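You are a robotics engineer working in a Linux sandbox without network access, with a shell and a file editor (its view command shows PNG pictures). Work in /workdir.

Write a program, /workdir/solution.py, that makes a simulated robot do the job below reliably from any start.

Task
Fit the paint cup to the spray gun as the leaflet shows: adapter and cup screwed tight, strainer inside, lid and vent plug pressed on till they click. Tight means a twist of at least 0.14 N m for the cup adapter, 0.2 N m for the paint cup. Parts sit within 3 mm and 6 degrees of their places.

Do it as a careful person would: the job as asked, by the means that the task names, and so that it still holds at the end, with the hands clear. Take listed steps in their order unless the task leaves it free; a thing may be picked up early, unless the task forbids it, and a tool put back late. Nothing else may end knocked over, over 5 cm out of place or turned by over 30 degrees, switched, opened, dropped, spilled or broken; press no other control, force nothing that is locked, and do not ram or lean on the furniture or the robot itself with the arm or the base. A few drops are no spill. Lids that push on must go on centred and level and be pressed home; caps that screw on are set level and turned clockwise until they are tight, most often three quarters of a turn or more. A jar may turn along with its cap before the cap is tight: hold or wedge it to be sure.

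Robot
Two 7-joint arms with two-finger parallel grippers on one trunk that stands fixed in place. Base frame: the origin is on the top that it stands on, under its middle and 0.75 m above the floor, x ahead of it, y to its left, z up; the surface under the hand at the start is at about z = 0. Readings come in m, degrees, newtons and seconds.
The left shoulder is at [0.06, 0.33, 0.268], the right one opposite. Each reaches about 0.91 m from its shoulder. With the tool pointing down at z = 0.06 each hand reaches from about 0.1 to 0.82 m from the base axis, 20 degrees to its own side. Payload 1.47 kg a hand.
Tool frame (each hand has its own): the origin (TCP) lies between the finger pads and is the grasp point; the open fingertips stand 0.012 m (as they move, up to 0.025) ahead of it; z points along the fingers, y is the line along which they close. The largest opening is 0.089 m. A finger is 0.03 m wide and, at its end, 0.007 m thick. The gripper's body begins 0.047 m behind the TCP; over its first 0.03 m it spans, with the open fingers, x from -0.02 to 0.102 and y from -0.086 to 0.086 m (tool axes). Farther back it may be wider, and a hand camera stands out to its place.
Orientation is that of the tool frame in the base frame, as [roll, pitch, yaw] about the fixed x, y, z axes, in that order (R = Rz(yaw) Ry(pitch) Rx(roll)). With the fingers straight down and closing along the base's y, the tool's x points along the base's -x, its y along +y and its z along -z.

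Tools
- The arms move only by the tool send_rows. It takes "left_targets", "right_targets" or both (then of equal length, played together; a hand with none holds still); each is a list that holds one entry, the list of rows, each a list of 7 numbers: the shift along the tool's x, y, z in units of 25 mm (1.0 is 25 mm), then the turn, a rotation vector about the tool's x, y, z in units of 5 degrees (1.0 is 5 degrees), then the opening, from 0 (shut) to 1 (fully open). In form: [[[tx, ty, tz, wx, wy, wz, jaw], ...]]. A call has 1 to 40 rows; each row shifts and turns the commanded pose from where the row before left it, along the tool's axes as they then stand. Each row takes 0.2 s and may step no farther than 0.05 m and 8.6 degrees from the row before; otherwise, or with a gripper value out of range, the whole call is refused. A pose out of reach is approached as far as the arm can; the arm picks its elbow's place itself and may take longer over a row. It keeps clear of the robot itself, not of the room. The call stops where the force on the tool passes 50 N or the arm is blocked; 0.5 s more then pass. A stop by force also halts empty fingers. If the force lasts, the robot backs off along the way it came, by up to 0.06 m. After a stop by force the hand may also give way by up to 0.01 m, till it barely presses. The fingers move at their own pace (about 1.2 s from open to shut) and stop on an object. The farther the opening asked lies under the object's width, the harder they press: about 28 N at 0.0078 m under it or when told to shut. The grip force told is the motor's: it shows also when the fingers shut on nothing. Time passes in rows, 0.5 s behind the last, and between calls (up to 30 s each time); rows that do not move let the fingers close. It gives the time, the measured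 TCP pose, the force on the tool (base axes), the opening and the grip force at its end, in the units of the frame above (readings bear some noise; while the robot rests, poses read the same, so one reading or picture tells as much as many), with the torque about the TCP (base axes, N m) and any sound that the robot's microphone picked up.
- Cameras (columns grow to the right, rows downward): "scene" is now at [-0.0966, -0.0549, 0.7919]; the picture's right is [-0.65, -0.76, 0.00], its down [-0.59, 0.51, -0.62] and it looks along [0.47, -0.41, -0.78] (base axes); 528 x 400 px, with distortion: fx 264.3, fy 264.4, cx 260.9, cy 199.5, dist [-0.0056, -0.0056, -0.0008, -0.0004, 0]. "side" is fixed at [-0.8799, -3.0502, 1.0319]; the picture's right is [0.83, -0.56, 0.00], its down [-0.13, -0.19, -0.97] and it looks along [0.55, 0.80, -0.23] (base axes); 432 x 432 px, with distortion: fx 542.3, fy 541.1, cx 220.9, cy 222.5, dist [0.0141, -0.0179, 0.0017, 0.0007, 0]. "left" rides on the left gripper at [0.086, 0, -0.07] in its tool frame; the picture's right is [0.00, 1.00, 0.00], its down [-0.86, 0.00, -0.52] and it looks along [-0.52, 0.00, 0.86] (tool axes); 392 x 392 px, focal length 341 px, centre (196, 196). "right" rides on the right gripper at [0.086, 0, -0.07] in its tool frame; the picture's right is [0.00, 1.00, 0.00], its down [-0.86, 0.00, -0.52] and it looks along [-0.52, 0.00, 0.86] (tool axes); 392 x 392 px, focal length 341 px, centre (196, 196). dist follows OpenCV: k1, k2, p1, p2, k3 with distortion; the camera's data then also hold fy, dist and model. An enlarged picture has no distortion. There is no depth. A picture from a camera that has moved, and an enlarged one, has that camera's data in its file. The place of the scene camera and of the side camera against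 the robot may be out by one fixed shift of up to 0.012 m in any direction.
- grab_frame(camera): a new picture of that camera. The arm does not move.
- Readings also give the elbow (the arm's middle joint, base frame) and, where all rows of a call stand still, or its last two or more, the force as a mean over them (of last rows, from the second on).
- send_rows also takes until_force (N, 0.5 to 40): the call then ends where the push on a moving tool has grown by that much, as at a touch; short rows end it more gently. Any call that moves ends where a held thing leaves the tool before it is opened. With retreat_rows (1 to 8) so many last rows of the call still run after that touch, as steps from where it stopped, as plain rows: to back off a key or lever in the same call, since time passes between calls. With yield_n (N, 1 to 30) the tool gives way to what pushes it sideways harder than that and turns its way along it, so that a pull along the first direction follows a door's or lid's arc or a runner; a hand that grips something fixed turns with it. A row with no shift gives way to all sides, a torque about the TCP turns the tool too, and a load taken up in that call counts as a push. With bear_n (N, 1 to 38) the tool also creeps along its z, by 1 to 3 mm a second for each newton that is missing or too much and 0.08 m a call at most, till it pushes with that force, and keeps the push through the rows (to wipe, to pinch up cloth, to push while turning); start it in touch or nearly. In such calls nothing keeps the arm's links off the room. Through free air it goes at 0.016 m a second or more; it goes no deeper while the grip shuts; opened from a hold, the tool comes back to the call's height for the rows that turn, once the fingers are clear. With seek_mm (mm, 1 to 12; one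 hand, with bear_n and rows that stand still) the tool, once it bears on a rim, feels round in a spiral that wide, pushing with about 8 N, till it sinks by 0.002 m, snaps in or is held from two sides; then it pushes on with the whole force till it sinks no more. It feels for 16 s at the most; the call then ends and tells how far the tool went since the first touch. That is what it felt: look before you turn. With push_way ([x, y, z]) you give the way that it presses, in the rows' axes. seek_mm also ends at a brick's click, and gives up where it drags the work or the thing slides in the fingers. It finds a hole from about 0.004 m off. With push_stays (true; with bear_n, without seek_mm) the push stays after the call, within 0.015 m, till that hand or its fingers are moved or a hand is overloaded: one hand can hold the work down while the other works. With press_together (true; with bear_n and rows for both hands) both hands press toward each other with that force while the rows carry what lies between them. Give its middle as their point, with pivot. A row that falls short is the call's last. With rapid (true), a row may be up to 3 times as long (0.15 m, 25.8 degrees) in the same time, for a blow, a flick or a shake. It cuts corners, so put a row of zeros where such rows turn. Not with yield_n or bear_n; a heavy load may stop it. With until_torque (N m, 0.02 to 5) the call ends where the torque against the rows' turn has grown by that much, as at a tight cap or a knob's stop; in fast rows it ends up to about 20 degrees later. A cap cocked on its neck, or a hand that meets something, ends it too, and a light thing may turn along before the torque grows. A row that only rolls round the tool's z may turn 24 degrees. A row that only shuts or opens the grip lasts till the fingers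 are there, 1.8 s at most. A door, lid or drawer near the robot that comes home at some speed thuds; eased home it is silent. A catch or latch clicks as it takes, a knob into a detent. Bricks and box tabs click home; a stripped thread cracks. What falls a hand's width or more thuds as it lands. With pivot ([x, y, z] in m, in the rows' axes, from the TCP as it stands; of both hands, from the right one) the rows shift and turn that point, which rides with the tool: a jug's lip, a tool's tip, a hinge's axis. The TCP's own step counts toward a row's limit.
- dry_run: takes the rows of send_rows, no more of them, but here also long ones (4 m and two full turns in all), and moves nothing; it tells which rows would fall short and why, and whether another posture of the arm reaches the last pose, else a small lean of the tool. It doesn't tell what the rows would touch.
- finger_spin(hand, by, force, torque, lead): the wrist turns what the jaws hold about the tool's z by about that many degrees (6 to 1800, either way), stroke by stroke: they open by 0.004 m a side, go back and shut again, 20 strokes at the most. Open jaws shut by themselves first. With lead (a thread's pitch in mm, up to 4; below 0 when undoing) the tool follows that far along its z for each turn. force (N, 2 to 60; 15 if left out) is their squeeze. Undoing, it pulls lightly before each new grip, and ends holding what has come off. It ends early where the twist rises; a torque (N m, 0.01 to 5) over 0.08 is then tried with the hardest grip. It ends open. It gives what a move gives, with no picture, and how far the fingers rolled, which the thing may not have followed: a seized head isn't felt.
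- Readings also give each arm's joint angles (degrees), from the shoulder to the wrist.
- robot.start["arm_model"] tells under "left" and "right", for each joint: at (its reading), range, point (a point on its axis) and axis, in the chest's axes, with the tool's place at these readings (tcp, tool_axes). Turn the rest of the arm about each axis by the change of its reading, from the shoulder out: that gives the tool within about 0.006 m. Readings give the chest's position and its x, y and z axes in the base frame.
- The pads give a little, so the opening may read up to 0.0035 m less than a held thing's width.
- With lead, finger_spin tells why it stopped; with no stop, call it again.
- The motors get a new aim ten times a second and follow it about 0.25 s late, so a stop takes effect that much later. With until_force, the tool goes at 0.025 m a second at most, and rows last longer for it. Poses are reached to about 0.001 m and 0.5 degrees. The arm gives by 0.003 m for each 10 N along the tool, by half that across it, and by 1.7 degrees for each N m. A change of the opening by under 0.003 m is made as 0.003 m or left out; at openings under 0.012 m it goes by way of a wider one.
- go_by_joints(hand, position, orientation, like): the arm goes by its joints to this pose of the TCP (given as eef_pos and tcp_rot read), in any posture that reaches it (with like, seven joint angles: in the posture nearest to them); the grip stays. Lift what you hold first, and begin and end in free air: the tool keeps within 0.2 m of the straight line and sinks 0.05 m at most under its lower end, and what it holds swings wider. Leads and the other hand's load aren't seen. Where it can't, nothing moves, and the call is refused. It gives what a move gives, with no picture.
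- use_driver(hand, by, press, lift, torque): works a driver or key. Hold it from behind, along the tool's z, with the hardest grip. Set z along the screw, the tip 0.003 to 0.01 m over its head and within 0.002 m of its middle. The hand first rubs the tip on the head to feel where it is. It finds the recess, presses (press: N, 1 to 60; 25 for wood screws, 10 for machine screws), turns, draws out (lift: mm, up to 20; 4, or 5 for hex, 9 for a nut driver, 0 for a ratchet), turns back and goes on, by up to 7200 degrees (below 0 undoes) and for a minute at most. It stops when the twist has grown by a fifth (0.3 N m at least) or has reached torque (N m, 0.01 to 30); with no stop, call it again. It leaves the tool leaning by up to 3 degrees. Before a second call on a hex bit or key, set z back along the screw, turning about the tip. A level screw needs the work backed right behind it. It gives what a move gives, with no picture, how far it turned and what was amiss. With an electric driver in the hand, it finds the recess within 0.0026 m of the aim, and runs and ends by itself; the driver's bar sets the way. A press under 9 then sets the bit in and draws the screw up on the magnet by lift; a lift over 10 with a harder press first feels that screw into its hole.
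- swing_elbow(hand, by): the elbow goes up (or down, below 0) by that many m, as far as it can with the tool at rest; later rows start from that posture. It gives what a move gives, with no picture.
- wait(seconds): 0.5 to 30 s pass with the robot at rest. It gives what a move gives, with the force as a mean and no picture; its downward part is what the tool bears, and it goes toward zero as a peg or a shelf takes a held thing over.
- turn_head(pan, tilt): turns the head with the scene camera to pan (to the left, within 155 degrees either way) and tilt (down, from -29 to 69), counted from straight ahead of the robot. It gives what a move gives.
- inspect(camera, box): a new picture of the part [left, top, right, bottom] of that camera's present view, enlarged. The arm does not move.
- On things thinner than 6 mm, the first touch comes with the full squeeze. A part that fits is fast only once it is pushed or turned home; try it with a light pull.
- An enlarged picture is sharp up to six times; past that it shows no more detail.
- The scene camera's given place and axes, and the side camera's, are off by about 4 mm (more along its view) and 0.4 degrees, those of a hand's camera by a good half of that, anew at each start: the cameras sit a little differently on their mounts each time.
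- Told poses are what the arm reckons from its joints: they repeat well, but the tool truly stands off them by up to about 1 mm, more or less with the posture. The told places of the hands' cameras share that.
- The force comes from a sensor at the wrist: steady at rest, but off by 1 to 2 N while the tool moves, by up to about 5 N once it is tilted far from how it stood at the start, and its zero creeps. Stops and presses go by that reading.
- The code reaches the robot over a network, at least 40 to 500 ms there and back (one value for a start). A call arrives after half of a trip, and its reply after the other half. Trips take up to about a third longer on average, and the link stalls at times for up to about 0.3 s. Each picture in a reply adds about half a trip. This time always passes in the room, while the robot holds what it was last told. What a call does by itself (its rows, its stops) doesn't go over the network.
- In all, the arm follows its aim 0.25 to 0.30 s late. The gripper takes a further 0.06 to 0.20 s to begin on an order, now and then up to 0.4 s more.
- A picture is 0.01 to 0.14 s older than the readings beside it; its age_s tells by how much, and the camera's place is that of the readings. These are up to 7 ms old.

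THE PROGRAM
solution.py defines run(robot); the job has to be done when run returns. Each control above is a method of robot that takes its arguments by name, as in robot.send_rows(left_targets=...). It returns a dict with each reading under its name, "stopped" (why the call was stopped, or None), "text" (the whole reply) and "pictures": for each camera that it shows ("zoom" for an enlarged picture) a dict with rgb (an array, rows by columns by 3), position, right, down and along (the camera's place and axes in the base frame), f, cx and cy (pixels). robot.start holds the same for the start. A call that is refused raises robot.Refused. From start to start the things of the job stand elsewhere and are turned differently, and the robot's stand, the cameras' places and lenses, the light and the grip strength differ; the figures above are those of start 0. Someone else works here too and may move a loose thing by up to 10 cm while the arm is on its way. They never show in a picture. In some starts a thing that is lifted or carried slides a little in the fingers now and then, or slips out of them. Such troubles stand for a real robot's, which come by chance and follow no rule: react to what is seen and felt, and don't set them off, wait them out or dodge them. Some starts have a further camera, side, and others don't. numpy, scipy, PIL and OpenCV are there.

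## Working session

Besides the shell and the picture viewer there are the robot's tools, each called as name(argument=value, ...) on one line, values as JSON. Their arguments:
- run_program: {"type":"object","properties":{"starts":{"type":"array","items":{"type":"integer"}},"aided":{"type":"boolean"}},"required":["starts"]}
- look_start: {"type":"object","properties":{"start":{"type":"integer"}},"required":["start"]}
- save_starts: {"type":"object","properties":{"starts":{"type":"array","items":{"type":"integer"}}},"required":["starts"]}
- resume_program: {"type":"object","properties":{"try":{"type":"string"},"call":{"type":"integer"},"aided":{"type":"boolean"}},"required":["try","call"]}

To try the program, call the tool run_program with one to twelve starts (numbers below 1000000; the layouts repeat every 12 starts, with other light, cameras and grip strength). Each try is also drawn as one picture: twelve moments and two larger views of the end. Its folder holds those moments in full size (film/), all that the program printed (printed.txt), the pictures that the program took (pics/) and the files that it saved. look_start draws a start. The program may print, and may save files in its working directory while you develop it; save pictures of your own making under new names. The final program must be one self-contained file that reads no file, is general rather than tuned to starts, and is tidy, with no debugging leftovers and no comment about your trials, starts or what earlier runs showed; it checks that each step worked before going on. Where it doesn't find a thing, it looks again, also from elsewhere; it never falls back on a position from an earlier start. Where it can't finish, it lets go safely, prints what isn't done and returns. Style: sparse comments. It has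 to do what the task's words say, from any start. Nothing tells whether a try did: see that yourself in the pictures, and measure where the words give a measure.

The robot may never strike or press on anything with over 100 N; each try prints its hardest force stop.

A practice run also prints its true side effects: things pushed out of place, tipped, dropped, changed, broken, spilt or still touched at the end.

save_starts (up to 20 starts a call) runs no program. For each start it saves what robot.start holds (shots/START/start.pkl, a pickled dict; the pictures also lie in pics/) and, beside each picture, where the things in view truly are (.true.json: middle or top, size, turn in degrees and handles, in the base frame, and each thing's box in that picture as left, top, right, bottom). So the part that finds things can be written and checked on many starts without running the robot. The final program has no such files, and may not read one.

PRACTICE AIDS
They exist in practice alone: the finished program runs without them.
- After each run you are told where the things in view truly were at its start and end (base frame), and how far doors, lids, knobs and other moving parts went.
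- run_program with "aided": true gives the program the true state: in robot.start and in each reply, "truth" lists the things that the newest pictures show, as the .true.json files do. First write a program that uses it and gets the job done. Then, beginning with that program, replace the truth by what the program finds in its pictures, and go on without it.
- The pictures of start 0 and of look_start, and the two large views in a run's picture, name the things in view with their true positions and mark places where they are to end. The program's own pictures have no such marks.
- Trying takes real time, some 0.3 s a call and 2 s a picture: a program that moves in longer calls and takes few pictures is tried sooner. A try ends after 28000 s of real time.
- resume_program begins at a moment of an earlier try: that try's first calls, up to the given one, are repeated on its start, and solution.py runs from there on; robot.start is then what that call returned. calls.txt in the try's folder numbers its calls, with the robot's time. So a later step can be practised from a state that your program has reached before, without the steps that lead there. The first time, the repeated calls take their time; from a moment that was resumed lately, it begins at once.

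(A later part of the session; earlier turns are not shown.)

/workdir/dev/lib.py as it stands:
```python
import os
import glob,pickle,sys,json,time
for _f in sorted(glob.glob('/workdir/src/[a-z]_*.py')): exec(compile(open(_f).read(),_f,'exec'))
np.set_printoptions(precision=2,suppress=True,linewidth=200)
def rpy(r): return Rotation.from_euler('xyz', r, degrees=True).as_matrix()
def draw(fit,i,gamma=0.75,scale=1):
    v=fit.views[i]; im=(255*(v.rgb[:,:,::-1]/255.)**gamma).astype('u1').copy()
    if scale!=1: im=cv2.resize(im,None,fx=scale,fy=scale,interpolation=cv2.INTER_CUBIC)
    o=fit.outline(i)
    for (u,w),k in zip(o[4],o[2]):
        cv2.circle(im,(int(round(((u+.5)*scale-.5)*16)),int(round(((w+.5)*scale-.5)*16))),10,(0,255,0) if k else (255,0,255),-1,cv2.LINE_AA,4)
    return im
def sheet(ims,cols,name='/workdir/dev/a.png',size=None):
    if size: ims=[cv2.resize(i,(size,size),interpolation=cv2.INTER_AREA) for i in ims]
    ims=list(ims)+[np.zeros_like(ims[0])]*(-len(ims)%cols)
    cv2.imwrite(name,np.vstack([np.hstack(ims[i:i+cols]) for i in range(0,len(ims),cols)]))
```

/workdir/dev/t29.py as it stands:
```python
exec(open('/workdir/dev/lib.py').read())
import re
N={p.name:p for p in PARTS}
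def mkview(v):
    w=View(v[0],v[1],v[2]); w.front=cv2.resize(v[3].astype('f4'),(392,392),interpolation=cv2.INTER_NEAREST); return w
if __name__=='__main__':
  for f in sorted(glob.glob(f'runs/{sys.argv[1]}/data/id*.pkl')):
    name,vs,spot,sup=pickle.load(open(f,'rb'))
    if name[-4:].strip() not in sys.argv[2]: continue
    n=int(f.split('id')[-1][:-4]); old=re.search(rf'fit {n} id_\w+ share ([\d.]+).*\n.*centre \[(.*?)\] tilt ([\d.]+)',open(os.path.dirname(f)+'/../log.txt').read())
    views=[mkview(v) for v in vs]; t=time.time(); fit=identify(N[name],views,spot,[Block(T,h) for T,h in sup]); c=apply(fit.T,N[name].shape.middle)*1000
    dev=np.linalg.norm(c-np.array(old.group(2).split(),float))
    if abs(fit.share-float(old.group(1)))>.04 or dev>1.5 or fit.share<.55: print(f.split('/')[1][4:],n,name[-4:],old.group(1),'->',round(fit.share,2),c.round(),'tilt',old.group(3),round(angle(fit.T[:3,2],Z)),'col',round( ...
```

```bash
cd /workdir && cat src/h_cell.py
```

```text
# ---------------------------------------------------------------- the work place

SLANTS = [Z] + [turn(heading(a), 28) @ Z for a in range(0, 360, 45)]


class Cell:
    """What is known about the work place, and how the arms get about and look round in it."""

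    def __init__(self, robot):
        self.robot, self.arms = robot, [Arm(robot, side) for side in ("right", "left")]
        self.middle = self.board = self.gun = None
        self.places, self.heights, self.fitted = {}, {}, []

    def other(self, arm):
        return self.arms[arm is self.arms[0]]

    def on_gun(self, height):
        return self.gun @ pose(height * Z)

    def set_gun(self, gun):
        """Notes where the gun stands, with what is on it."""
        self.gun = pose([*gun[:2, 3], BOARD_TOP + INLET_HEIGHT], swing(gun[:3, 2], Z) @ gun[:3, :3])
        self.places.update({part: self.on_gun(height) for part, height in self.heights.items()})

    def set_on_gun(self, part, height):
        self.heights[part], self.places[part] = height, self.on_gun(height)

    def park(self, arm):
        """An upright posture with the shoulder's bulge turned away from the work."""
        toward = self.middle - arm.chain.shoulder
        bearing = np.degrees(np.arctan2(toward[1], toward[0])) * arm.chain.axes[0, 2]
        return np.radians([min(bearing + 90, 150), -35, 0, 65, 0, 55, np.clip(np.degrees(arm.q[6]), -120, 120)])

    def is_parked(self, arm):
        return np.abs(arm.q - self.park(arm)) @ Chain.LEVERS < 0.3

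    def supports(self):
        lid = LID.blocks[:1] if LID in self.fitted else []
        return [TABLE, BOARD_BLOCKS[0].moved(self.board), GUN_BLOCKS[0].moved(self.gun)] + placed(lid, self.on_gun(LID.seat))

    def things(self, without=None):
        blocks = [TABLE] + MAST
        if self.gun is not None:
            blocks += placed(BOARD_BLOCKS, self.board) + placed(GUN_BLOCKS, self.gun)
        for part, P in self.places.items():
            blocks += placed(part.blocks, P) if part is not without else []
        return blocks

    def stands(self):
        return [block for arm in self.arms for block in arm.chain.berth]

    @staticmethod
    def bodies(*arms):
        return [block for arm in arms for block in arm.blocks() + arm.chain.stand]

    def beyond(self):
        """The room round the work area that has not been looked at, where the arms stay high."""
        blocks = [box((255, 900), (-900, 900), (0, 140)), box((300, 900), (-900, 900), (0, 290)),
                  box((-30, 900), (320, 1500), (0, 100)), box((120, 900), (540, 1500), (0, 440)),
                  box((290, 900), (480, 1500), (0, 1200))]
        if self.gun is None:
            blocks.append(box((-900, 900), (-900, 900), (0, 190)))
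        return placed(blocks, pose(self.middle * [1, 1, 0]))

    def obstacles(self, arm, without=None):
        other = self.other(arm)
        return self.things(without) + self.beyond() + other.berth(None if self.is_parked(other) else self.park(other))

    def travel(self, arm, q=None):
        """Takes an arm to a posture once the other is parked, or parks it."""
        other = self.other(arm)
        if q is None:
            q = self.park(arm)
        elif not self.is_parked(other):
            self.travel(other)
        for attempt in range(3):
            blocks = self.obstacles(arm)
            try:
                return arm.follow(arm.chain.route(arm.q, q, blocks, arm.balls(), RANDOM))
            except Trouble as trouble:
                if attempt == 2 or isinstance(trouble, Slip):
                    raise

    def face(self, arm, points, distance, directions, without=None):
        """Brings the hand's camera to where it best sees the points, and tells from which direction."""
        cameras = np.array([pose(points.mean(0) + distance * d, swing(Z, -d) @ turn(Z, roll))
                            for d in directions for roll in range(0, 360, 45)])
        past_load = pose(axes=turn(X, -17 if arm.part else 0))
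        cost, q, which = postures(arm, cameras @ past_load @ inverse(CAMERA), self.obstacles(arm), arm.balls(),
                                  3 + 24 // len(directions), with_hand=True)
        if not len(q):
            raise Trouble("no place to look from")
        cost, q, which = cost[:80], q[:80], which[:80]
        eyes = cameras[which, None, None, :3, 3]
        sight = points[:, None] + np.linspace(0.1, 0.9, 18)[:, None] * (eyes - points[:, None])
        hidden = room(self.things(without) + arm.chain.stand, sight) < 5 * MM
        hidden |= (mutual(sight, arm.chain.links(q)[1][:, None, :13]) < Chain.RADII[:13]).any((2, 3))
        best = np.argmin(cost + 4 * hidden.mean(1))
        self.travel(arm, q[best])
        return directions[which[best] // 8]

    def nearest(self, point):
        """The arm to look with: the one near the point, unless the other would have to be parked with a load."""
        return min(self.arms, key=lambda arm: np.linalg.norm(arm.chain.shoulder - point) + (arm.part is None)
                   + 0.2 * self.is_parked(arm))

    def ready(self, arm):
        """Gets a camera ready for use, over the work area."""
        if not arm.calibrated:
            self.face(arm, self.middle[None], 0.45, SLANTS)
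            arm.calibrate()
            view = arm.look()
            if self.board is None:
                colour, wanted = tint([view], grid(self.middle, 0.25)), TABLE_TINT
            else:
                colour, wanted = self.board_tint([view.hide(self.things(), 3 * MM)]), BOARD_TINT
            arm.white = arm.white + (0 if colour is None else colour - wanted)

    def board_tint(self, views):
        return tint(views, apply(self.board, grid(5 * MM * Z, 0.08) * [1.8, 1, 1]))

    def find_work_area(self):
        """Finds roughly where the board lies, with the head's camera."""
        picture = self.robot.start["pictures"]["scene"]
        for pan in (0, -45, 45, -80, 80, None):
            view = View(picture, camera_of(picture)).hide(MAST[:3] + self.bodies(*self.arms))
            colour = tint([view], grid(0.3 * X, 0.35))
            view.balance(np.zeros(2) if colour is None else colour - TABLE_TINT)
            score, T = matches([view], 0.3 * X + BOARD_TOP * Z, 0.7, [(BOARD, post(90, (-1, 1)), 0.2)])[0]
            if score > 0.2:
                self.middle = T[:3, 3]
                return
            if pan is not None:
                self.robot.turn_head(pan=pan, tilt=60)
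                picture = self.robot.grab_frame(camera="scene")["pictures"]["scene"]
        raise Trouble("the board is not to be seen")

    def overview(self, arm, offsets):
        """Views from high over the work area, as far as the arm can take them."""
        views = []
        for offset in offsets:
            points = grid(self.middle + offset + 0.02 * Z, 0.12)[::24, ::24].reshape(-1, 3)
            for directions in ([Z], SLANTS):
                with contextlib.suppress(Trouble):
                    self.face(arm, points, 0.5, directions)
                    views.append(arm.look().hide(MAST + self.bodies(self.other(arm)) + arm.load(), 5 * MM))
                    break
        return views

    def survey(self):
        """Looks over the work area, finds the board and the gun, and returns the views."""
        arm = self.nearest(self.middle)
        self.ready(arm)
        views = self.overview(arm, [0 * X]) or self.overview(arm, [0.1 * X, 0.1 * Y, -0.1 * Y])
        if not views:
            raise Trouble("there is no place to look from")
        for offsets in ([0.19 * Y, -0.19 * Y], [0.1 * X, 0.1 * Y - 0.05 * X, -0.1 * Y - 0.05 * X]):
            board = find_board(views, self.middle)
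            self.middle = self.middle if board is None else board[:3, 3]
            views += self.overview(arm, offsets)
            board = find_board(views, self.middle)
            gun = None if board is None else find_gun(views, board[:3, 3])
            if gun is not None:
                self.middle, self.board = board[:3, 3], board
                self.set_gun(gun)
                mounted = [block for part in self.heights for block in placed(part.blocks, self.places[part])]
                return [view.hide(placed(GUN_BLOCKS, gun) + mounted, 3 * MM) for view in views]
        raise Trouble("the gun is not to be seen")

    def close_views(self, part, spot):
        arm, views, directions = self.nearest(spot), [], SLANTS
        self.ready(arm)
        for _ in range(2):
            seen_from = self.face(arm, spot + part.width / 2 * np.array([X, Y, -X, -Y]), 0.27, directions, part)
            directions = [d for d in directions if angle(d, seen_from) > 25]
            views.append(arm.look(spot, 1.25 * max(part.shape.height, part.width) + 0.035).hide(self.things(part)))
        return views

    def examine(self, part, spot):
        """The part's pose if it lies at the spot, from two close looks; or None."""
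        views = self.close_views(part, spot)
        fit = identify(part, views, spot, self.supports())
        if fit.share > (0.55 if part is CUP else 0.42) and colouring(part, fit.T, views) > 0.5:
            return self.rested(part, fit.T)
        return None

    def find_on_gun(self, part):
        """Looks whether the part is on the gun, upright or not, and notes how."""
        guesses = [self.on_gun(height) for height in (part.seat, part.rest, part.entry)]
        guesses += [self.on_gun(LID.entry + LID.grip[1]) @ pose(axes=DOWN)] if part is LID else []
        views = self.close_views(part, apply(guesses[1], part.grip.mean() * Z))
        fit = max((best_fit(part.shape, views, P, [4, 4, 4, 8, 8, 0.01]) for P in guesses), key=lambda f: f.score)
        if fit.share < 0.5 or colouring(part, fit.T, views) < 0.5:
            return False
        foot = apply(inverse(self.gun), fit.T[:3, 3])
        if angle(fit.T[:3, 2], Z) < 4.5 and foot[2] < part.inside and np.hypot(*foot[:2]) < 5 * MM:
            self.set_gun(shifted(self.gun, (fit.T[:3, 3] - self.gun[:3, 3])))
            self.set_on_gun(part, np.clip(foot[2], part.seat, part.rest))
        else:
            self.places[part] = fit.T
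        return True

    def is_seated(self, P):
        holders = apply(self.board, [(x * MM, y * MM, 0) for x, y, *_ in HOLDERS])
        near = np.linalg.norm((holders - P[:3, 3])[:, :2], axis=1).min() < 6 * MM
        return abs(P[2, 2]) > 0.96 and (near or P[2, 3] > 0.1)

    def rested(self, part, P):
        """The seen pose, put right by the knowledge that the part rests on something."""
        if self.is_seated(P):
            return P
        axis, centre = P[:3, 2], pose(apply(P, part.shape.middle))
        for level in (np.sign(axis[2]) * Z, axis * [1, 1, 0]):
            if angle(axis, level) < 3:
                P = centre @ pose(axes=swing(axis, level)) @ inverse(centre) @ P
        low = lowered(part, P, self.supports())
        return low if apart(low, P)[0] < 4.5 * MM else P

    def locate(self, part, views):
        """Finds a loose part in the views, or in further ones."""
        self.places.pop(part, None)
        tried = []
        for offsets in ([], [0.33 * Y, -0.33 * Y, 0.16 * X], [0.2 * Y - 0.15 * X, -0.2 * Y - 0.15 * X]):
            for offset in offsets:
                arm = self.nearest(self.middle + offset)
                self.ready(arm)
                views = views + self.overview(arm, [offset])
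            found = spots(views, part, self.middle * [1, 1, 0], 0.6)
            if LID in self.fitted:
                found += spots(views, part, apply(self.places[LID], LID.grip[1] * Z), 0.03)[:1]
            if part is CUP:
                holder = apply(self.board, np.array([*HOLDERS[3][:2], 50]) * MM)
                found.append((mosaic(views, GREY, grid(holder, 0.015)).mean() - 0.15, holder))
            found.sort(key=lambda f: 1.5 * np.linalg.norm(f[1] - self.middle) - f[0])
            for _, spot in [f for f in found if all(np.linalg.norm(f[1] - old) > 0.02 for old in tried)][:3]:
                tried.append(spot)
                try:
                    P = self.examine(part, spot)
                except Trouble:
                    continue
                if P is not None:
                    self.places[part] = P
                    return
        raise Trouble(f"the {part.name} is not to be found")
```

```bash
cd /workdir && cat src/i_job.py
```

```text
# ---------------------------------------------------------------- the job

MOUNTING_LEANS = {0: 0, 15: 0.3, 30: 0.4, 45: 0.4, 60: 0.4, 75: 0.7, 90: 0.9,
                  -15: 0.5, -30: 1.2, -45: 1.6, -60: 2.0, -90: 2.5}
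ANY_LEANS = {lean: 0 for lean in range(-165, 181, 15)}
THREAD = 1.5
TRIES = 6


class Job(Cell):
    """Takes the parts one by one and fits them."""

    def __init__(self, robot):
        super().__init__(robot)
        self.missed, self.clicks = [], 0

    def holder(self):
        return next((arm for arm in self.arms if arm.part), None)

    @contextlib.contextmanager
    def visiting(self, visit):
        """Whatever happens close to things, the hand leaves them the way it came."""
        arm = visit.arm
        try:
            yield visit.way
        finally:
            out = max((arm.T[:3, 3] - visit.T[:3, 3]) @ visit.way, 0)
            for length, step in ((0.02, 0.006), (visit.length, 0.02)):
                if length > out + 3 * MM:
                    shift = backed(visit.T, visit.way, length) - backed(visit.T, visit.way, out)
                    arm.reach(shifted(arm.T, shift[:3, 3]), within=3 * MM, step=step)
                    out = length

    # ---- looking

    @staticmethod
    def close_up(arm, part, P, blocks):
        return arm.look(apply(P, part.shape.middle), 1.15 * max(part.shape.height, part.width) + 0.022).hide(blocks)

    def stack(self):
        """What the next part goes onto, as one shape in the gun's frame."""
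        shown = self.fitted[-2:] if self.fitted[-1:] == [STRAINER] else self.fitted[-1:]
        if not shown:
            return INLET
        return Turned([(z + part.seat / MM, r, key) for part in shown for z, r, key in part.profile],
                      shown[0].shape.spacing / MM)

    def sight_stack(self, arm):
        """Looks where the top of the gun's stack truly stands, and tells how far that is from where it was."""
        shape, before = self.stack(), self.gun
        blocks = placed(GUN_BLOCKS[:6], self.gun) + arm.load()
        view = arm.look(apply(self.gun, (shape.height - 0.008) * Z), 2.2 * shape.radius + 0.02).hide(blocks)
        fit = best_fit(shape, [view], self.gun, [3, 3, 0.3, 0.2, 0.2, 0.01])
        if fit.share < 0.4:
            raise Trouble("the gun is not where it was")
        self.set_gun(pose(apply(fit.T, shape.height * Z), self.gun[:3, :3]))
        return apart(before, self.gun)[0]

    def sight_load(self, arm):
        """Looks how the part sits between the fingers, and tells how far that is from how it sat."""
        part, P = arm.part, arm.T @ arm.hold
        fit = held_fit(part.shape, self.close_up(arm, part, P, self.things()), P, arm.T)
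        if fit.length < part.width:
            return 0.0
        if fit.share < 0.35:
            raise Trouble(f"the {part.name} is not in the hand as it should be")
        arm.hold = inverse(arm.T) @ fit.T
        return apart(P, fit.T)[0]

    # ---- taking and laying down

    def plan(self, part, goals, leans=None):
        """A way to take the part to one of the goals, at one of the leans or else anyhow; or None."""
        def penalty(arm, lean, spin):
            return 0.5 * self.is_parked(arm) + 0.7 * sum(
                miss[:2] == (part, arm) and abs(miss[2] - lean) < 20 and abs(miss[3] - spin) < 20
                for miss in self.missed)

        P, blocks = self.places[part], self.things(part) + self.beyond() + self.stands()
        obstacles = {arm: self.obstacles(arm, part) for arm in self.arms}
        if leans is None:
            return plan_rescue(part, P, goals, blocks, obstacles, penalty)
        return plan_grasp(part, P, goals, blocks, obstacles, leans, self.is_seated(P), penalty)

    def plan_relay(self, part):
        """A way to move the part to where it can be taken better, or None. The lid is turned over via the cup."""
        on_cup = spun(self.on_gun(LID.entry + LID.grip[1]) @ pose(axes=DOWN))
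        grasp = part is LID and self.places[part][2, 2] < -0.5 and self.plan(part, on_cup, ANY_LEANS)
        goals = self.rests(part, [0 if self.places[part][2, 2] > -0.5 else 180] if part is LID else [90])
        return grasp or self.plan(part, goals, ANY_LEANS) or self.plan(part, goals)

    def pick(self, part, grasp):
        arm, T, P = grasp.pick.arm, grasp.pick.T, self.places[part]
        self.ready(arm)
        arm.jaws(grasp.gape)
        self.missed.append((part, arm, *grasp.lean))
        self.travel(arm, grasp.pick.q)
        del self.places[part]
        with self.visiting(grasp.pick) as way:
            arm.reach(backed(T, way, 0.045), until_force=8)
            fit = best_fit(part.shape, [self.close_up(arm, part, P, self.things())], P, [3, 3, 0.7, 2, 2, 5])
            if fit.length > part.width:
                if fit.share < 0.42 or apart(fit.T, P)[0] > 8 * MM:
                    raise Trouble(f"the {part.name} is not where it was")
                T, P = fit.T @ inverse(P) @ T, fit.T
            for length in (0.03, 0.015):
                arm.reach(backed(T, way, length), within=0.7 * MM, until_force=6)
            arm.reach(T, within=MM, short=2.5 * MM, step=0.004, until_force=4)
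            hold = inverse(arm.T) @ P
            arm.jaws(0)
            if not part.width - 4 * MM < arm.opening < grasp.gape - 3 * MM:
                arm.jaws(grasp.gape)
                raise Trouble(f"the fingers did not close on the {part.name}")
            arm.part, arm.hold = part, grasp.hold
            if not arm.is_askew():
                axes = turn(Y, np.degrees(np.arctan2(hold[0, 2], hold[2, 2])))
                arm.hold = pose((apply(hold, part.grip.mean() * Z) - part.grip.mean() * axes[:, 2]) * [1, 0, 1], axes)
        if not arm.is_askew():
            self.sight_load(arm)
        return arm

    def rests(self, part, tilts, slack=0.03):
        """Poses at these tilts on or beside the board, where a hand has most room to take the part again."""
        def away(blocks, points):
            return np.min([block.distance(points) for block in blocks], 0)

        points = apply(self.board, grid(np.zeros(3), 0.23)[::4, ::4].reshape(-1, 3) * [1, 0.65, 0])
        board, near = BOARD_BLOCKS[0].moved(self.board), self.things(part) + self.beyond() + self.stands()
        low = [block for block in near if block.T[2, 3] > BOARD_TOP]
        tall = [block for block in low if block.T[2, 3] > 0.04] + [block.grown(0.03) for block in self.stands()]
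        edge = (np.abs(apply(inverse(self.board), points)) - board.half)[:, :2].max(1)
        spare = np.minimum(away(low, points + 5 * MM * Z), np.maximum(edge, 0.01 - edge))
        cramped = np.maximum(np.hypot(part.shape.height / 2 + 0.02, part.width / 2 + 0.02) - spare, 0)
        free = np.min([away(tall, points + height * Z) for height in (0.1, 0.25)], 0).clip(0, 0.13) - 6 * cramped
        poses, best = [], free.max()
        while free.max() > best - slack and len(poses) < 2000 * slack:
            spot = points[free.argmax()]
            free[np.linalg.norm(points - spot, axis=1) < 0.07] = -9
            yaws = sorted(range(0, 360, 30), key=lambda yaw: -away(tall, spot + 0.09 * heading(yaw) + 0.1 * Z))
            for tilt, yaw, spin in itertools.product(tilts, yaws[:12 if part is LID else 8], (0, 180)):
                axes = turn(Z, yaw) @ turn(Y, tilt) @ turn(Z, spin)
                poses.append(lowered(part, pose(spot + 0.07 * Z - axes @ part.shape.middle, axes), self.supports()))
        return np.array(poses)

    def lay(self, arm, goals=None):
        """Lays the held part down at one of the goals, or else as flat as the hold allows. Tells where."""
        part, blocks, gape = arm.part, self.obstacles(arm), round(arm.opening + 0.01, 3)
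        tilts = ([0], [15, 30], [45, 60, 90, 180]) if part is LID else ([90], [60, 75, 105], [0, 30, 120, 150])
        for goals in itertools.chain([] if goals is None else [goals], (self.rests(part, some, slack) for some in tilts for slack in (0.03, 0.15))):
            put = plan_put(arm, part, arm.hold, goals, blocks, gape)
            if put:
                break
        else:
            raise Trouble(f"there is no place to lay the {part.name} down")
        self.travel(arm, put.q)
        with self.visiting(put):
            arm.reach(backed(put.T, Z, 0.025), until_force=6)
            arm.move(shifted(arm.T, -0.031 * Z), step=0.002, until_force=3)
            arm.part, P = None, arm.T @ arm.hold
            self.places[part] = P
            arm.jaws(gape)
        return apply(P, part.grip.mean() * Z)

    def fetch(self, part):
        """Takes the part so that it can be mounted, laying it down in between if need be."""
        for count in range(4):
            direct = self.plan(part, spun(self.on_gun(part.rest)), MOUNTING_LEANS)
            grasp = None if direct and (direct.cost < 6.5 or count) else self.plan_relay(part)
            if direct and (not grasp or direct.cost < grasp.cost + 2.5):
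                return self.pick(part, direct)
            if not grasp:
                break
            spot = self.lay(self.pick(part, grasp), grasp.goals)
            P = self.examine(part, spot) if spot[2] < 0.1 else self.places[part]
            if P is None:
                raise Trouble(f"the {part.name} has rolled away")
            self.places[part] = P
        raise Trouble(f"the {part.name} cannot be taken where it lies")

    # ---- mounting

    def bring(self, arm):
        """Carries the held part to above its place, and sights that place on the way."""
        part, shape = arm.part, self.stack()
        ring = np.array([shape.r[shape.z == shape.height].max() * heading(a) for a in range(0, 360, 30)])
        for _ in range(5):
            blocks, lift = self.obstacles(arm), part.entry - part.rest + 0.02
            put = plan_put(arm, part, arm.hold, spun(self.on_gun(part.rest)), blocks, part.width + 0.01, lift + 0.03)
            if not put:
                self.lay(arm)
                raise Trouble(f"the {part.name} cannot be brought to its place as it was held")
            self.travel(arm, put.q)
            if self.sight_load(arm) > 4 * MM:
                continue
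            points = apply(self.on_gun(shape.height), ring)
            vantage = plan_vantage(arm, shifted(put.T, lift * Z), put.q, points, blocks)
            if vantage is None:
                self.face(arm, points, 0.27, SLANTS[1:], self.fitted[-1] if self.fitted else None)
            else:
                self.travel(arm, vantage)
            moved = self.sight_stack(arm)
            if vantage is None:
                self.travel(arm, put.q)
            if max(moved, self.sight_load(arm)) < 4 * MM:
                return put
        raise Trouble(f"the gun and the {part.name} do not stay where they are")

    def aim(self, arm, T, height):
        """The tool pose nearest to T that holds the part upright at this height on the gun."""
        P = T @ arm.hold
        return pose(apply(self.gun, height * Z), swing(P[:3, 2], Z) @ P[:3, :3]) @ inverse(arm.hold)

    def insert(self, arm):
        """Lowers the held part into its place and lets go of it there."""
        part, put = arm.part, self.bring(arm)
        lowest = part.rest - min(0.55 * (part.entry - part.rest), 0.005)

        def height():
            return (inverse(self.gun) @ arm.T @ arm.hold)[2, 3]

        with self.visiting(put):
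            arm.reach(self.aim(arm, put.T, part.entry + 0.012), within=3 * MM, until_force=8)
            for attempt in range(4):
                for _ in range(3):
                    arm.reach(self.aim(arm, put.T, part.entry + 0.006), within=0.5 * MM)
                    if self.sight_load(arm) < 0.8 * MM:
                        break
                arm.reach(self.aim(arm, put.T, part.entry + 0.004), within=0.5 * MM)
                reply = arm.move(self.aim(arm, put.T, part.rest - 0.008), step=0.002, until_force=3)
                if part.rest + 1.5 * MM < height() < part.entry - MM:
                    reply = arm.move(self.aim(arm, put.T, part.rest - 0.008), step=0.002, until_force=5)
                if attempt and height() > part.inside:
                    arm.send([np.zeros(6)] * 3, bear_n=6, seek_mm=2 + attempt, push_way=(-arm.T[2, :3]).tolist())
                if not reply["stopped"]:
                    raise Trouble("the gun is not where it was")
                if lowest < height() < part.inside:
                    break
                if abs(part.entry - height()) < 7 * MM and not lowest < height() < part.entry + MM:
                    arm.trust_touch(part.entry - height())
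                arm.move(shifted(arm.T, (part.entry + 0.006 - height()) * Z), step=0.005)
            else:
                raise Trouble(f"the {part.name} does not go in")
            arm.part = None
            self.set_on_gun(part, part.rest)
            arm.jaws(part.width + 0.01)

    def check_on_gun(self, arm, part, height):
        """Makes sure that the part stands upright on the gun at about this height, and notes where."""
        P = self.on_gun(height)
        fit = best_fit(part.shape, [self.close_up(arm, part, P, self.things(part))], P, [2, 2, 0.5, 2, 2, 0.01])
        if fit.share < 0.4 or angle(fit.T[:3, 2], Z) > 6 or apart(fit.T, P)[0] > 4 * MM:
            raise Trouble(f"the {part.name} does not sit right")
        self.set_gun(shifted(self.gun, apply(fit.T, part.shape.middle) - apply(P, part.shape.middle)))

    def screw(self, arm, part):
        """Turns the part between the fingers until it is tight."""
        rolled, due = 0, (self.heights[part] - part.seat) / MM / THREAD * 360
        while rolled < due + 720:
            reply = arm.call("finger_spin", hand=arm.side, by=max(due + 120 - rolled, 240), force=15,
                             torque=1.45 * part.twist, lead=THREAD)
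            arm.gape, rolled = arm.opening, rolled + max(abs(reply["fingers rolled"]), 60)
            if "torque asked" not in (reply["stopped"] or ""):
                continue
            if rolled > due - 600:
                return
            arm.call("finger_spin", hand=arm.side, by=-rolled - 90, force=30, lead=-THREAD)
            arm.jaws(part.width + 0.012)
            raise Trouble(f"the {part.name} jammed before it was down")
        raise Trouble(f"the {part.name} does not get tight")

    def press(self, arm, part, T):
        """Feels for the part's top, and presses it until it clicks if it is one that does."""
        arm.reach(shifted(T, 0.008 * Z), until_force=6)
        touched = arm.move(shifted(T, -0.008 * Z), step=0.002, until_force=3)["stopped"]
        if not touched or apart(arm.T, T)[0] > (4.5 if part.click else 3) * MM:
            raise Trouble(f"the top of the {part.name} is not where it should be")
        for force in (14, 22, 30, 38) if part.click else ():
            drift = (T[:3, 3] - arm.T[:3, 3]) @ arm.T[:3, :3] * [1, 1, 0] / 0.025
            arm.send([[*drift, 0, 0, 0]] + [np.zeros(6)] * 7, bear_n=force)
            if self.has_clicked():
                return
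        if part.click:
            arm.send([[0, 0, 0.04, 0, 0, 0]] * 3, bear_n=38)
            if not self.has_clicked():
                raise Trouble(f"the {part.name} did not click")

    def has_clicked(self):
        return sum(arm.clicks for arm in self.arms) > self.clicks

    def fasten(self, part):
        """Screws or presses home the part that rests loose on the gun."""
        if part.twist:
            gape, reach = part.width + 0.012, part.grip[1] - min(0.7 * np.ptp(part.grip), 0.03)
            hold = pose((tip_of(part.width) + reach) * Z, DOWN)
        else:
            gape, hold = 0.0, pose((tip_of(0) + part.shape.height) * Z, DOWN)
        for arm in sorted(self.arms, key=self.is_parked):
            visit = plan_put(arm, part, hold, spun(self.places[part]), self.obstacles(arm, part), gape, 0.07)
            if visit:
                break
        else:
            raise Trouble(f"the {part.name} cannot be reached from above")
        self.ready(arm)
        self.travel(arm, visit.q)
        arm.jaws(max(gape, 0.04))
        self.check_on_gun(arm, part, self.heights[part])
        arm.jaws(gape)
        with self.visiting(visit):
            T = pose(self.places[part][:3, 3], (visit.T @ hold)[:3, :3]) @ inverse(hold)
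            if part.twist:
                arm.reach(shifted(T, 0.04 * Z), within=0.7 * MM, until_force=6)
                arm.reach(T, step=0.005, until_force=6)
                self.screw(arm, part)
            else:
                self.press(arm, part, T)
        arm.jaws(max(gape, 0.04))
        self.check_on_gun(arm, part, part.seat)
        self.set_on_gun(part, part.seat)
        self.fitted.append(part)

    # ---- the whole job

    def take_stock(self, part, may_be_on_gun):
        """Looks afresh where the gun and the loose parts are."""
        views = self.survey()
        if not self.holder():
            self.heights.pop(part, None)
            self.places.pop(part, None)
            if not (may_be_on_gun and self.find_on_gun(part)):
                self.locate(part, views)
        for later in PARTS[PARTS.index(part) + 1:]:
            if later not in self.places or colouring(later, self.places[later], views) < 0.15:
                with contextlib.suppress(Trouble):
                    self.locate(later, views)

    def mount(self, part):
        """Fits one part, starting afresh from what is seen whenever a step fails."""
        self.clicks, was_held, failures = sum(arm.clicks for arm in self.arms), False, 0
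        while part not in self.fitted:
            try:
                if self.holder() and (failures % 2 == 0 or self.holder().is_askew()):
                    self.lay(self.holder())
                if failures or part not in self.places:
                    self.take_stock(part, was_held)
                if part not in self.heights:
                    arm = self.holder() or self.fetch(part)
                    was_held = True
                    self.insert(arm)
                self.fasten(part)
            except Trouble as trouble:
                failures += 1
                if failures == TRIES:
                    raise
                print(f"Looking again: {trouble}.")

    def withdraw(self):
        """Lays down whatever is still held, and takes the hands clear."""
        if self.holder():
            with contextlib.suppress(Trouble):
                self.lay(self.holder())
        for arm in self.arms:
            if not self.is_parked(arm):
                with contextlib.suppress(Trouble):
                    self.travel(arm)


def run(robot):
    job = Job(robot)
    try:
        job.find_work_area()
        for part in PARTS:
            job.mount(part)
        print("The adapter, strainer, cup, lid and vent plug are fitted.")
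    except Trouble as trouble:
        left = ", ".join(part.name for part in PARTS if part not in job.fitted)
        print(f"Stopped, as {trouble}. Not fitted: {left}.")
    if job.middle is not None:
        job.withdraw()
```

```bash
cd /workdir && cat dev/hooks.py dev/ed.py dev/show.py dev/t36.py dev/build.py; ls runs | tail -20; df -h /workdir | tail -1
```

```text
# ---- dev hooks
import time, pickle, traceback, os
np.set_printoptions(precision=2,suppress=True,linewidth=200)
LOG=open('log.txt','w'); T0=time.time(); NCALL=[0]; NPIC=[0]; TRUTH={}
def note(*a):
    print(f'[{NCALL[0]} {time.time()-T0:.0f}s]',*a,file=LOG); LOG.flush()
def pp(T): return f"{T[:3,3]*1000} z{T[:3,2]}"
class Spy:
    def __init__(s,r): s._r=r; s.start=r.start; s.Refused=r.Refused; s.full=open('full.txt','w')
    def __getattr__(s,name):
        def f(**kw):
            short={k:(v if not k.endswith('targets') else (len(v[0]),np.sum(v[0],0)[:6]*[25,25,25,5,5,5],round(v[0][0][6],3))) for k,v in kw.items()}
            try: r=getattr(s._r,name)(**kw)
            except s._r.Refused as e:
                note('REFUSED',name,e,np.round(kw.get('like',0))); raise
            NCALL[0]+=1
            print(f'--- {NCALL[0]} {name} {short}\n'+r['text'],file=s.full); s.full.flush()
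            for t in r.get('truth') or []: TRUTH[t['name']]=t
            if r.get('stopped') and not(kw.get('until_force') in(3,5) and 'as much as' in r['stopped']): note(name,'stopped:',r['stopped'][:110])
            for k in r:
                if 'sound' in k or 'heard' in k: note(name,k,r[k])
            if name=='go_by_joints':
                e=np.array(r[kw['hand']+'_joint angles'])-kw['like']
                if np.abs(e).max()>6: note('joint miss',e)
            return r
        return f
def draw(fit,i,gamma=0.75):
    v=fit.views[i]; im=(255*(v.rgb[:,:,::-1]/255.)**gamma).astype('u1').copy()
    o=fit.outline(i)
    for (u,w),k in zip(o[4],o[2]):
        cv2.circle(im,(int(round(u*16)),int(round(w*16))),10,(0,255,0) if k else (255,0,255),-1,cv2.LINE_AA,4)
    return im
def show(tag,fit,T=None):
    os.makedirs('fits',exist_ok=True); NPIC[0]+=1
    cv2.imwrite(f'fits/{NPIC[0]:02d}_{tag}.jpg',np.hstack([draw(fit,i) for i in range(len(fit.views))]))
    note('fit',NPIC[0],tag,f'share {fit.share:.2f}',np.array(fit.shares),pp(fit.T),'moved',fit.moved[:3]*1000,np.degrees(fit.moved[3:6]))
def wrap(owner,name,after):
    g=owner if isinstance(owner,dict) else None
    f=g[name] if g is not None else getattr(owner,name)
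    def w(*a,**k):
        t=time.process_time()
        try: r=f(*a,**k)
        except Trouble as e:
            note(name,'TROUBLE',e); raise
        after(r,a,time.process_time()-t); return r
    if g is not None: g[name]=w
    else: setattr(owner,name,w)
G=globals()
def _id(r,a,t):
    show('id_'+a[0].name[-4:].strip(),r); note('   colour',colouring(a[0],r.T,a[1]),'spot',a[2]*1000,'centre',apply(r.T,a[0].shape.middle)*1000,'tilt',round(angle(r.T[:3,2],Z),1),f'{t:.1f}s')
    os.makedirs('data',exist_ok=True); pickle.dump((a[0].name,[(dict(rgb=v.rgb,f=v.f,cx=v.centre[0]+.5,cy=v.centre[1]+.5),v.T,v.white,v.front[::4,::4]) for v in a[1]],a[2],[(b.T,b.half) for b in a[3]]),open(f'data/id{NPIC[0]:02d}.pkl','wb'))
wrap(G,'identify',_id)
wrap(G,'find_board',lambda r,a,t:note('board',None if r is None else pp(r),f'{t:.1f}s'))
wrap(G,'find_gun',lambda r,a,t:note('gun',None if r is None else (r[:3,3]*1000,r[:3,0]),f'{t:.1f}s'))
wrap(G,'plan_grasp',lambda r,a,t:note('grasp',None if r is None else f'{r.cost:.2f} {r.pick.arm.side} {r.lean} hold {r.hold[:3,3]*1000} gape {r.gape*1000:.0f} pick {r.pick.cost:.2f} {pp(r.pick.T)} {np.degrees(r.pick.q).round()}',f'{t:.1f}s'))
wrap(Chain,'route',lambda r,a,t:t>2 and note('route',len(r),f'{t:.1f}s'))
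wrap(Arm,'calibrate',lambda r,a,t:note('calibrated',a[0].side,(inverse(CAMERA)@a[0].mount)[:3,3]*1000))
wrap(Arm,'follow',lambda r,a,t:0)
wrap(Arm,'reach',lambda r,a,t:0)
wrap(Cell,'face',lambda r,a,t:0)
_balance=View.balance
def _b(s,w): s.white=np.array(w); _balance(s,w)
View.balance=_b
_run=run
def run(robot):
    try: _run(Spy(robot))
    except Exception:
        note(traceback.format_exc()); print('CRASH',traceback.format_exc()[-200:])
    note('end')
import sys,inspect
def _bf(r,a,t):
    fr=[f.function for f in inspect.stack(0)[2:6]]; tag=[f for f in fr if f not in('sight','w')][0]
    if tag=='held_fit': return
    show(tag,r); nm=[p.name for p in PARTS if p.shape is a[0]]
    if nm and nm[0] in TRUTH: note('    err',(apply(r.T,a[0].middle)-TRUTH[nm[0]]['centre'])*1000,'tilt',round(angle(r.T[:3,2],Z),1),TRUTH[nm[0]]['tilt'])
    os.makedirs('data',exist_ok=True)
    pickle.dump(dict(tag=tag,name=nm[0] if nm else None,profile=list(zip(a[0].z/MM,a[0].r/MM,a[0].colours)),views=[(dict(rgb=v.rgb,f=v.f,cx=v.centre[0]+.5,cy=v.centre[1]+.5),v.T,v.white,v.front[::4,::4].astype('f2')) for v in a[1]],T=a[2],spread=a[3],axes=a[4] if len(a)>4 else np.eye(3),fit=r.T,truth=dict(TRUTH)),open(f'data/f{NPIC[0]:02d}.pkl','wb'))
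wrap(G,'best_fit',_bf)
wrap(G,'plan_vantage',lambda r,a,t:note('vantage',None if r is None else (a[0].chain.forward(r)[0][0][:3,3]-a[1][:3,3])*1000))
for _n in ('pick','lay','insert','fasten','bring','screw','press','sight_load','sight_stack','check_on_gun','locate','survey','fetch'):
    wrap(Job,_n,lambda r,a,t,_n=_n:_n in('pick','lay','insert','fasten') and note('== done',_n,*[x.name for x in a if isinstance(x,Part)]))
JOB=[None]; _init=Job.__init__
def _i(s,r): _init(s,r); JOB[0]=s
Job.__init__=_i
_call=Arm.call
def _c(s,name,**k):
    r=_call(s,name,**k); j=JOB[0]
    if name=='finger_spin': note('spin',k['by'],'rolled',r.get('fingers rolled'),'strokes',r.get('strokes'),s.T[:3,3]*1000,s.torque)
    elif j and j.gun is not None and (k.get('until_force') in(3,5) or 'bear_n' in k):
        w=(inverse(j.gun)@s.T@s.hold)[:3,3] if s.part else apply(inverse(j.gun)@s.T,tip_of(s.opening)*Z)
        note('touch',{a:b for a,b in k.items() if a in('bear_n','seek_mm')},'load' if s.part else 'tip',w*1000,'F',s.force,'M',s.torque)
        if 'seek_mm' in k: tail(r)
    return r
Arm.call=_c
for _n in ('mount','take_stock'):
    wrap(Job,_n,lambda r,a,t:save(a[0],f's{NCALL[0]}.pkl'))
wrap(G,'plan_put',lambda r,a,t:t>1.5 and note('put',r and round(r.cost,2),f'{t:.1f}s'))
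def state(a,tag=''): note(tag,'T',a.T[:3,3]*1000,'F',a.force,'M',a.torque,'open',round(a.opening*1000,1))
def tail(r): note('   text:',' | '.join(l for l in r['text'].split('\n') if not l.startswith(('left_','right_','chest','head pan','left joints','right joints'))))
def save(job,name='state.pkl'):
    pickle.dump(dict(middle=job.middle,board=job.board,gun=job.gun,places={p.name:P for p,P in job.places.items()},fitted=[p.name for p in job.fitted],heights={p.name:h for p,h in job.heights.items()},arms={a.side:(a.mount,a.white,a.calibrated,a.gape,a.part and a.part.name,a.hold) for a in job.arms}),open(name,'wb')); note('saved',name)
def restore(robot,name):
    d=pickle.load(open(name,'rb')); job=Job(robot); N={p.name:p for p in PARTS}; N[None]=None
    job.middle,job.board,job.gun=d['middle'],d['board'],d['gun']; job.places={N[k]:v for k,v in d['places'].items()}; job.fitted=[N[k] for k in d['fitted']]; job.heights={N[k]:v for k,v in d.get('heights',{}).items()}
    for a in job.arms:
        a.mount,a.white,a.calibrated,a.gape,p,a.hold=d['arms'][a.side]; a.part=N[p]; a.settled=False
    return job
def truth(*names): note('truth',[(n,TRUTH[n]['centre'],TRUTH[n]['yaw'],TRUTH[n]['tilt']) for n in names if n in TRUTH])
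def _hf(r,a,t):
    show('held'+('_slid' if r.prior[2]<1e5 else ''),r); nm=[p.name for p in PARTS if p.shape is a[0]][0]
    if nm in TRUTH: note('    err',(apply(r.T,a[0].middle)-TRUTH[nm]['centre'])*1000,'tilt',round(angle(r.T[:3,2],Z),1),TRUTH[nm]['tilt'],f'{t:.1f}s')
    pickle.dump(dict(tag='sight_load',name=nm,views=[(dict(rgb=v.rgb,f=v.f,cx=v.centre[0]+.5,cy=v.centre[1]+.5),v.T,v.white,v.front[::4,::4].astype('f2')) for v in [a[1]]],T=a[2],axes=a[3][:3,:3],fit=r.T,truth=dict(TRUTH)),open(f'data/f{NPIC[0]:02d}.pkl','wb'))
wrap(G,'held_fit',_hf)
wrap(Arm,'trust_touch',lambda r,a,t:note('trust_touch',a[1]*1000))
wrap(G,'plan_rescue',lambda r,a,t:note('rescue',r and (round(r.cost,2),r.pick.arm.side,r.lean,r.gape,pp(r.pick.T)),f'{t:.1f}s'))
def edit(f,*pairs):
    f='/workdir/src/'+[n for n in __import__('os').listdir('/workdir/src') if n.startswith(f+'_')][0]
    s=open(f).read()
    for p in pairs:
        if len(p)==3:
            assert s.count(p[0])==1,(f,p[0],s.count(p[0])); i=s.index(p[0]); j=s.index(p[1],i) if p[1] else len(s); s=s[:i]+p[2]+s[j:]
        else:
            assert s.count(p[0])==1,(f,p[0],s.count(p[0])); s=s.replace(*p)
    open(f,'w').write(s)
import sys,glob,re
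pat=sys.argv[2] if len(sys.argv)>2 else '.'
for d in sorted(glob.glob(f'/workdir/runs/{sys.argv[1]}*')):
    print('=====',d.split('/')[-1])
    for l in open(d+'/log.txt'):
        if re.search(pat,l): print(re.sub(r'\s+',' ',l.replace('[ ','['))[:230])
# in-hand benchmark with simulated slides
exec(open('/workdir/dev/t29.py').read().split("if __name__")[0])
import multiprocessing as mp
cv2.setNumThreads(1)
for VAR in sys.argv[2:]: exec(open(f'/workdir/dev/{VAR}.py').read()); N={p.name:p for p in PARTS}
def one(f):
    d=pickle.load(open(f,'rb'))
    if d['name'] not in N or str(PARTS.index(N[d['name']])) not in sys.argv[1] or d['tag']!='sight_load' or d['name'] not in d['truth']: return
    part=N[d['name']]; m=part.shape; t=np.array(d['truth'][d['name']]['centre']); ax=d['axes']; v=mkview(d['views'][0]); P=d['fit']; tool=pose((0,0,0),ax)
    e=apply(P,m.middle)-t; u=unit(t-v.eye); P=shifted(P,-u*(e@u))
    tt=d['truth'][d['name']]['tilt']
    if part is STRAINER and (np.linalg.norm(e)>2.5*MM or abs(angle(P[:3,2],Z)-tt)>2):
        R=min((ax@turn(Y,180-l) for l in (0,15,30,45,60,75,90)),key=lambda R:abs(angle(R[:,2],Z)-tt)+.05*angle(R[:,2],P[:3,2]))
        if abs(angle(R[:,2],Z)-tt)>2: return
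        P=Fit(m,[v],pose(t-R@m.middle,R),[.3*MM]*3+[.3,.3,.3],ax).refine(.6*MM).T
    elif np.linalg.norm(e)>2.5*MM or abs(angle(P[:3,2],Z)-tt)>3:
        if part is not ADAPTER: return
        P=Fit(m,[v],P,[.3*MM]*3+[.3,5,.3],ax).refine(1.5*MM).T
    if Fit(m,[v],P,np.ones(6)).judge().length<part.width: return
    rng=np.random.default_rng(int(f[-6:-4])); g=unit(-Z+ax[:,1]*ax[2,1]); out=[]
    for k in range(3):
        sh=ax@(rng.normal(0,.4 if k==0 else 1,3)*[1,.3,1])*MM; tl=rng.normal(0,1)
        if k: sh=sh+g*rng.uniform(0,9)*MM*(rng.random()<.8); tl=rng.normal(0,6)
        c=pose(apply(P,m.middle)); Q=shifted(c@pose(axes=turn(ax[:,1],tl))@inverse(c)@P,-sh)
        fit=held_fit(m,v,Q,tool); er=(fit.T[:3,3]-P[:3,3])*1000; ec=(apply(fit.T,m.middle)-apply(P,m.middle))*1000
        out.append((np.linalg.norm(er-P[:3,2]*(er@P[:3,2])),abs(er@P[:3,2]),angle(fit.T[:3,2],P[:3,2]),fit.share,fit.prior[2]<1e5))
    return f[9:],part.name,np.array(out)
with mp.Pool(2) as pool: R=[r for r in pool.map(one,sorted(glob.glob('runs/02[02]*/data/f*.pkl'))) if r]
for n in N:
    rr=[r for r in R if r[1]==n]
    if not rr: continue
    a=np.array([r[2] for r in rr]); q=lambda x:np.quantile(x,[.5,.9,1]).round(1)
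    print(n,len(a),'share',np.quantile(a[...,3],[0,.5]),'| still: lat',q(a[:,0,0]),'ax',q(a[:,0,1]),'tilt',q(a[:,0,2]),'slid%.2f'%a[:,0,4].mean(),'| slid: lat',q(a[:,1:,0]),'ax',q(a[:,1:,1]),'tilt',q(a[:,1:,2]))
    print('    ',[(r[0].replace('/data/','').replace('.pkl','')[5:],r[2][:,0].round(1).tolist()) for r in sorted(rr,key=lambda r:-r[2][:,0].max())[:4]])
import glob,sys
src=''.join(open(f).read() for f in sorted(glob.glob('/workdir/src/[a-z]_*.py'))).rstrip()+'\n'
for extra in sys.argv[1:]: src+='\n\n'+open(f'/workdir/dev/{extra}.py').read()
open('/workdir/solution.py','w').write(src); compile(src,'solution.py','exec'); print(len(src.splitlines()),'lines')
020_start2
020_start3
020_start4
020_start5
020_start7
020_start8
020_start9
021_start0
022_start12
022_start13
022_start14
022_start15
022_start16
022_start17
022_start18
022_start19
022_start20
022_start21
022_start22
022_start23
/dev/vda        252G  3.1G   79G   4% /
```

```bash
cd /workdir && cat dev/t28.py dev/mock.py | head -150
```

```text
__name__='x'; exec(open('/workdir/dev/t13.py').read())
def full(job,part):
    for k in range(4):
        t=time.time(); g=job.plan(part,spun(job.on_gun(part.rest)),MOUNTING_LEANS); direct=bool(g)
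        g=g or job.plan_relay(part); t1=time.time()
        if not g: print(part.name[-7:],'NONE',f'{t1-t:.0f}s'); return
        arm=g.pick.arm; arm.opening=g.gape; msg=''
        for a in job.arms: a.q=job.park(a)
        try:
            w1=arm.chain.route(arm.q,g.pick.q,job.obstacles(arm),arm.balls(),RANDOM); t2=time.time()
            P=job.places.pop(part); arm.q=g.pick.q; arm.part,arm.hold=part,g.hold; arm.opening=part.width
            put=plan_put(arm,part,g.hold,g.goals,job.obstacles(arm),g.gape if not direct else part.width+.01)
            w=arm.chain.route(arm.q,put.q,job.obstacles(arm),arm.balls(),RANDOM); arm.q=put.q
            msg=f'way {len(w1)} {t2-t1:.0f}s carry {len(w)} {(np.abs(np.diff(w,axis=0))@Chain.LEVERS).sum():.2f} top {arm.chain.forward(np.array(w))[0][:,2,3].max():.2f} {time.time()-t2:.0f}s'
        except Trouble as e: print(part.name[-7:],d(g),'TROUBLE',e); arm.part=None; job.places.pop(part,None); return
        arm.part=None
        print(part.name[-7:],'' if direct else 'RELAY',f'{g.cost:.1f} {arm.side[0]} {"SKEW " if abs(g.hold[1,2])>.1 else ""}{g.lean[0]:.0f} {t1-t:.0f}s',msg,'' if direct else ((inverse(job.board)@put.T@g.hold)[:2,3]*1000).round(),flush=True)
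        if direct: return
        job.places[part]=put.T@g.hold
for f in sys.argv[2:]:
    for run in sorted(glob.glob(f'runs/{f}')):
        n=int(run.split('start')[1]); st=sorted(glob.glob(run+'/s[0-9]*.pkl'),key=lambda s:int(s.split('/s')[-1][:-4]))[0]
        job=load_job(n,st); print('==',run)
        for k,part in enumerate(PARTS):
            if part not in job.places: print('missing',part.name); continue
            if str(k) in sys.argv[1]: full(job,part)
            job.fitted.append(part); job.set_on_gun(part,part.seat)
exec(open('/workdir/dev/lib.py').read())
class Mock:
    class Refused(Exception): pass
    def __init__(s,i):
        s.start=pickle.load(open(f'/workdir/shots/{i}/start.pkl','rb')); s.r={k:v for k,v in s.start.items() if k.startswith(('left_','right_'))}; s.r.update(stopped=None,text=''); s.n=0
    def go_by_joints(s,hand,position,orientation,like):
        s.n+=1; s.r.update({hand+'_eef_pos':position,hand+'_tcp_rot':orientation,hand+'_joint angles':like}); return dict(s.r)
    def wait(s,seconds): return dict(s.r)
def load_job(start,state):
    job=Job(Mock(start%12)); d=pickle.load(open(state,'rb')); N={p.name:p for p in PARTS}; N[None]=None
    job.middle,job.board,job.gun=d['middle'],d['board'],d['gun']; job.places={N[k]:v for k,v in d['places'].items()}; job.fitted=[N[k] for k in d['fitted']]
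    for a in job.arms: a.q=job.park(a); a.T=a.chain.forward(a.q)[0][0]
    for p in job.fitted: job.set_on_gun(p,p.seat)
    return job
```

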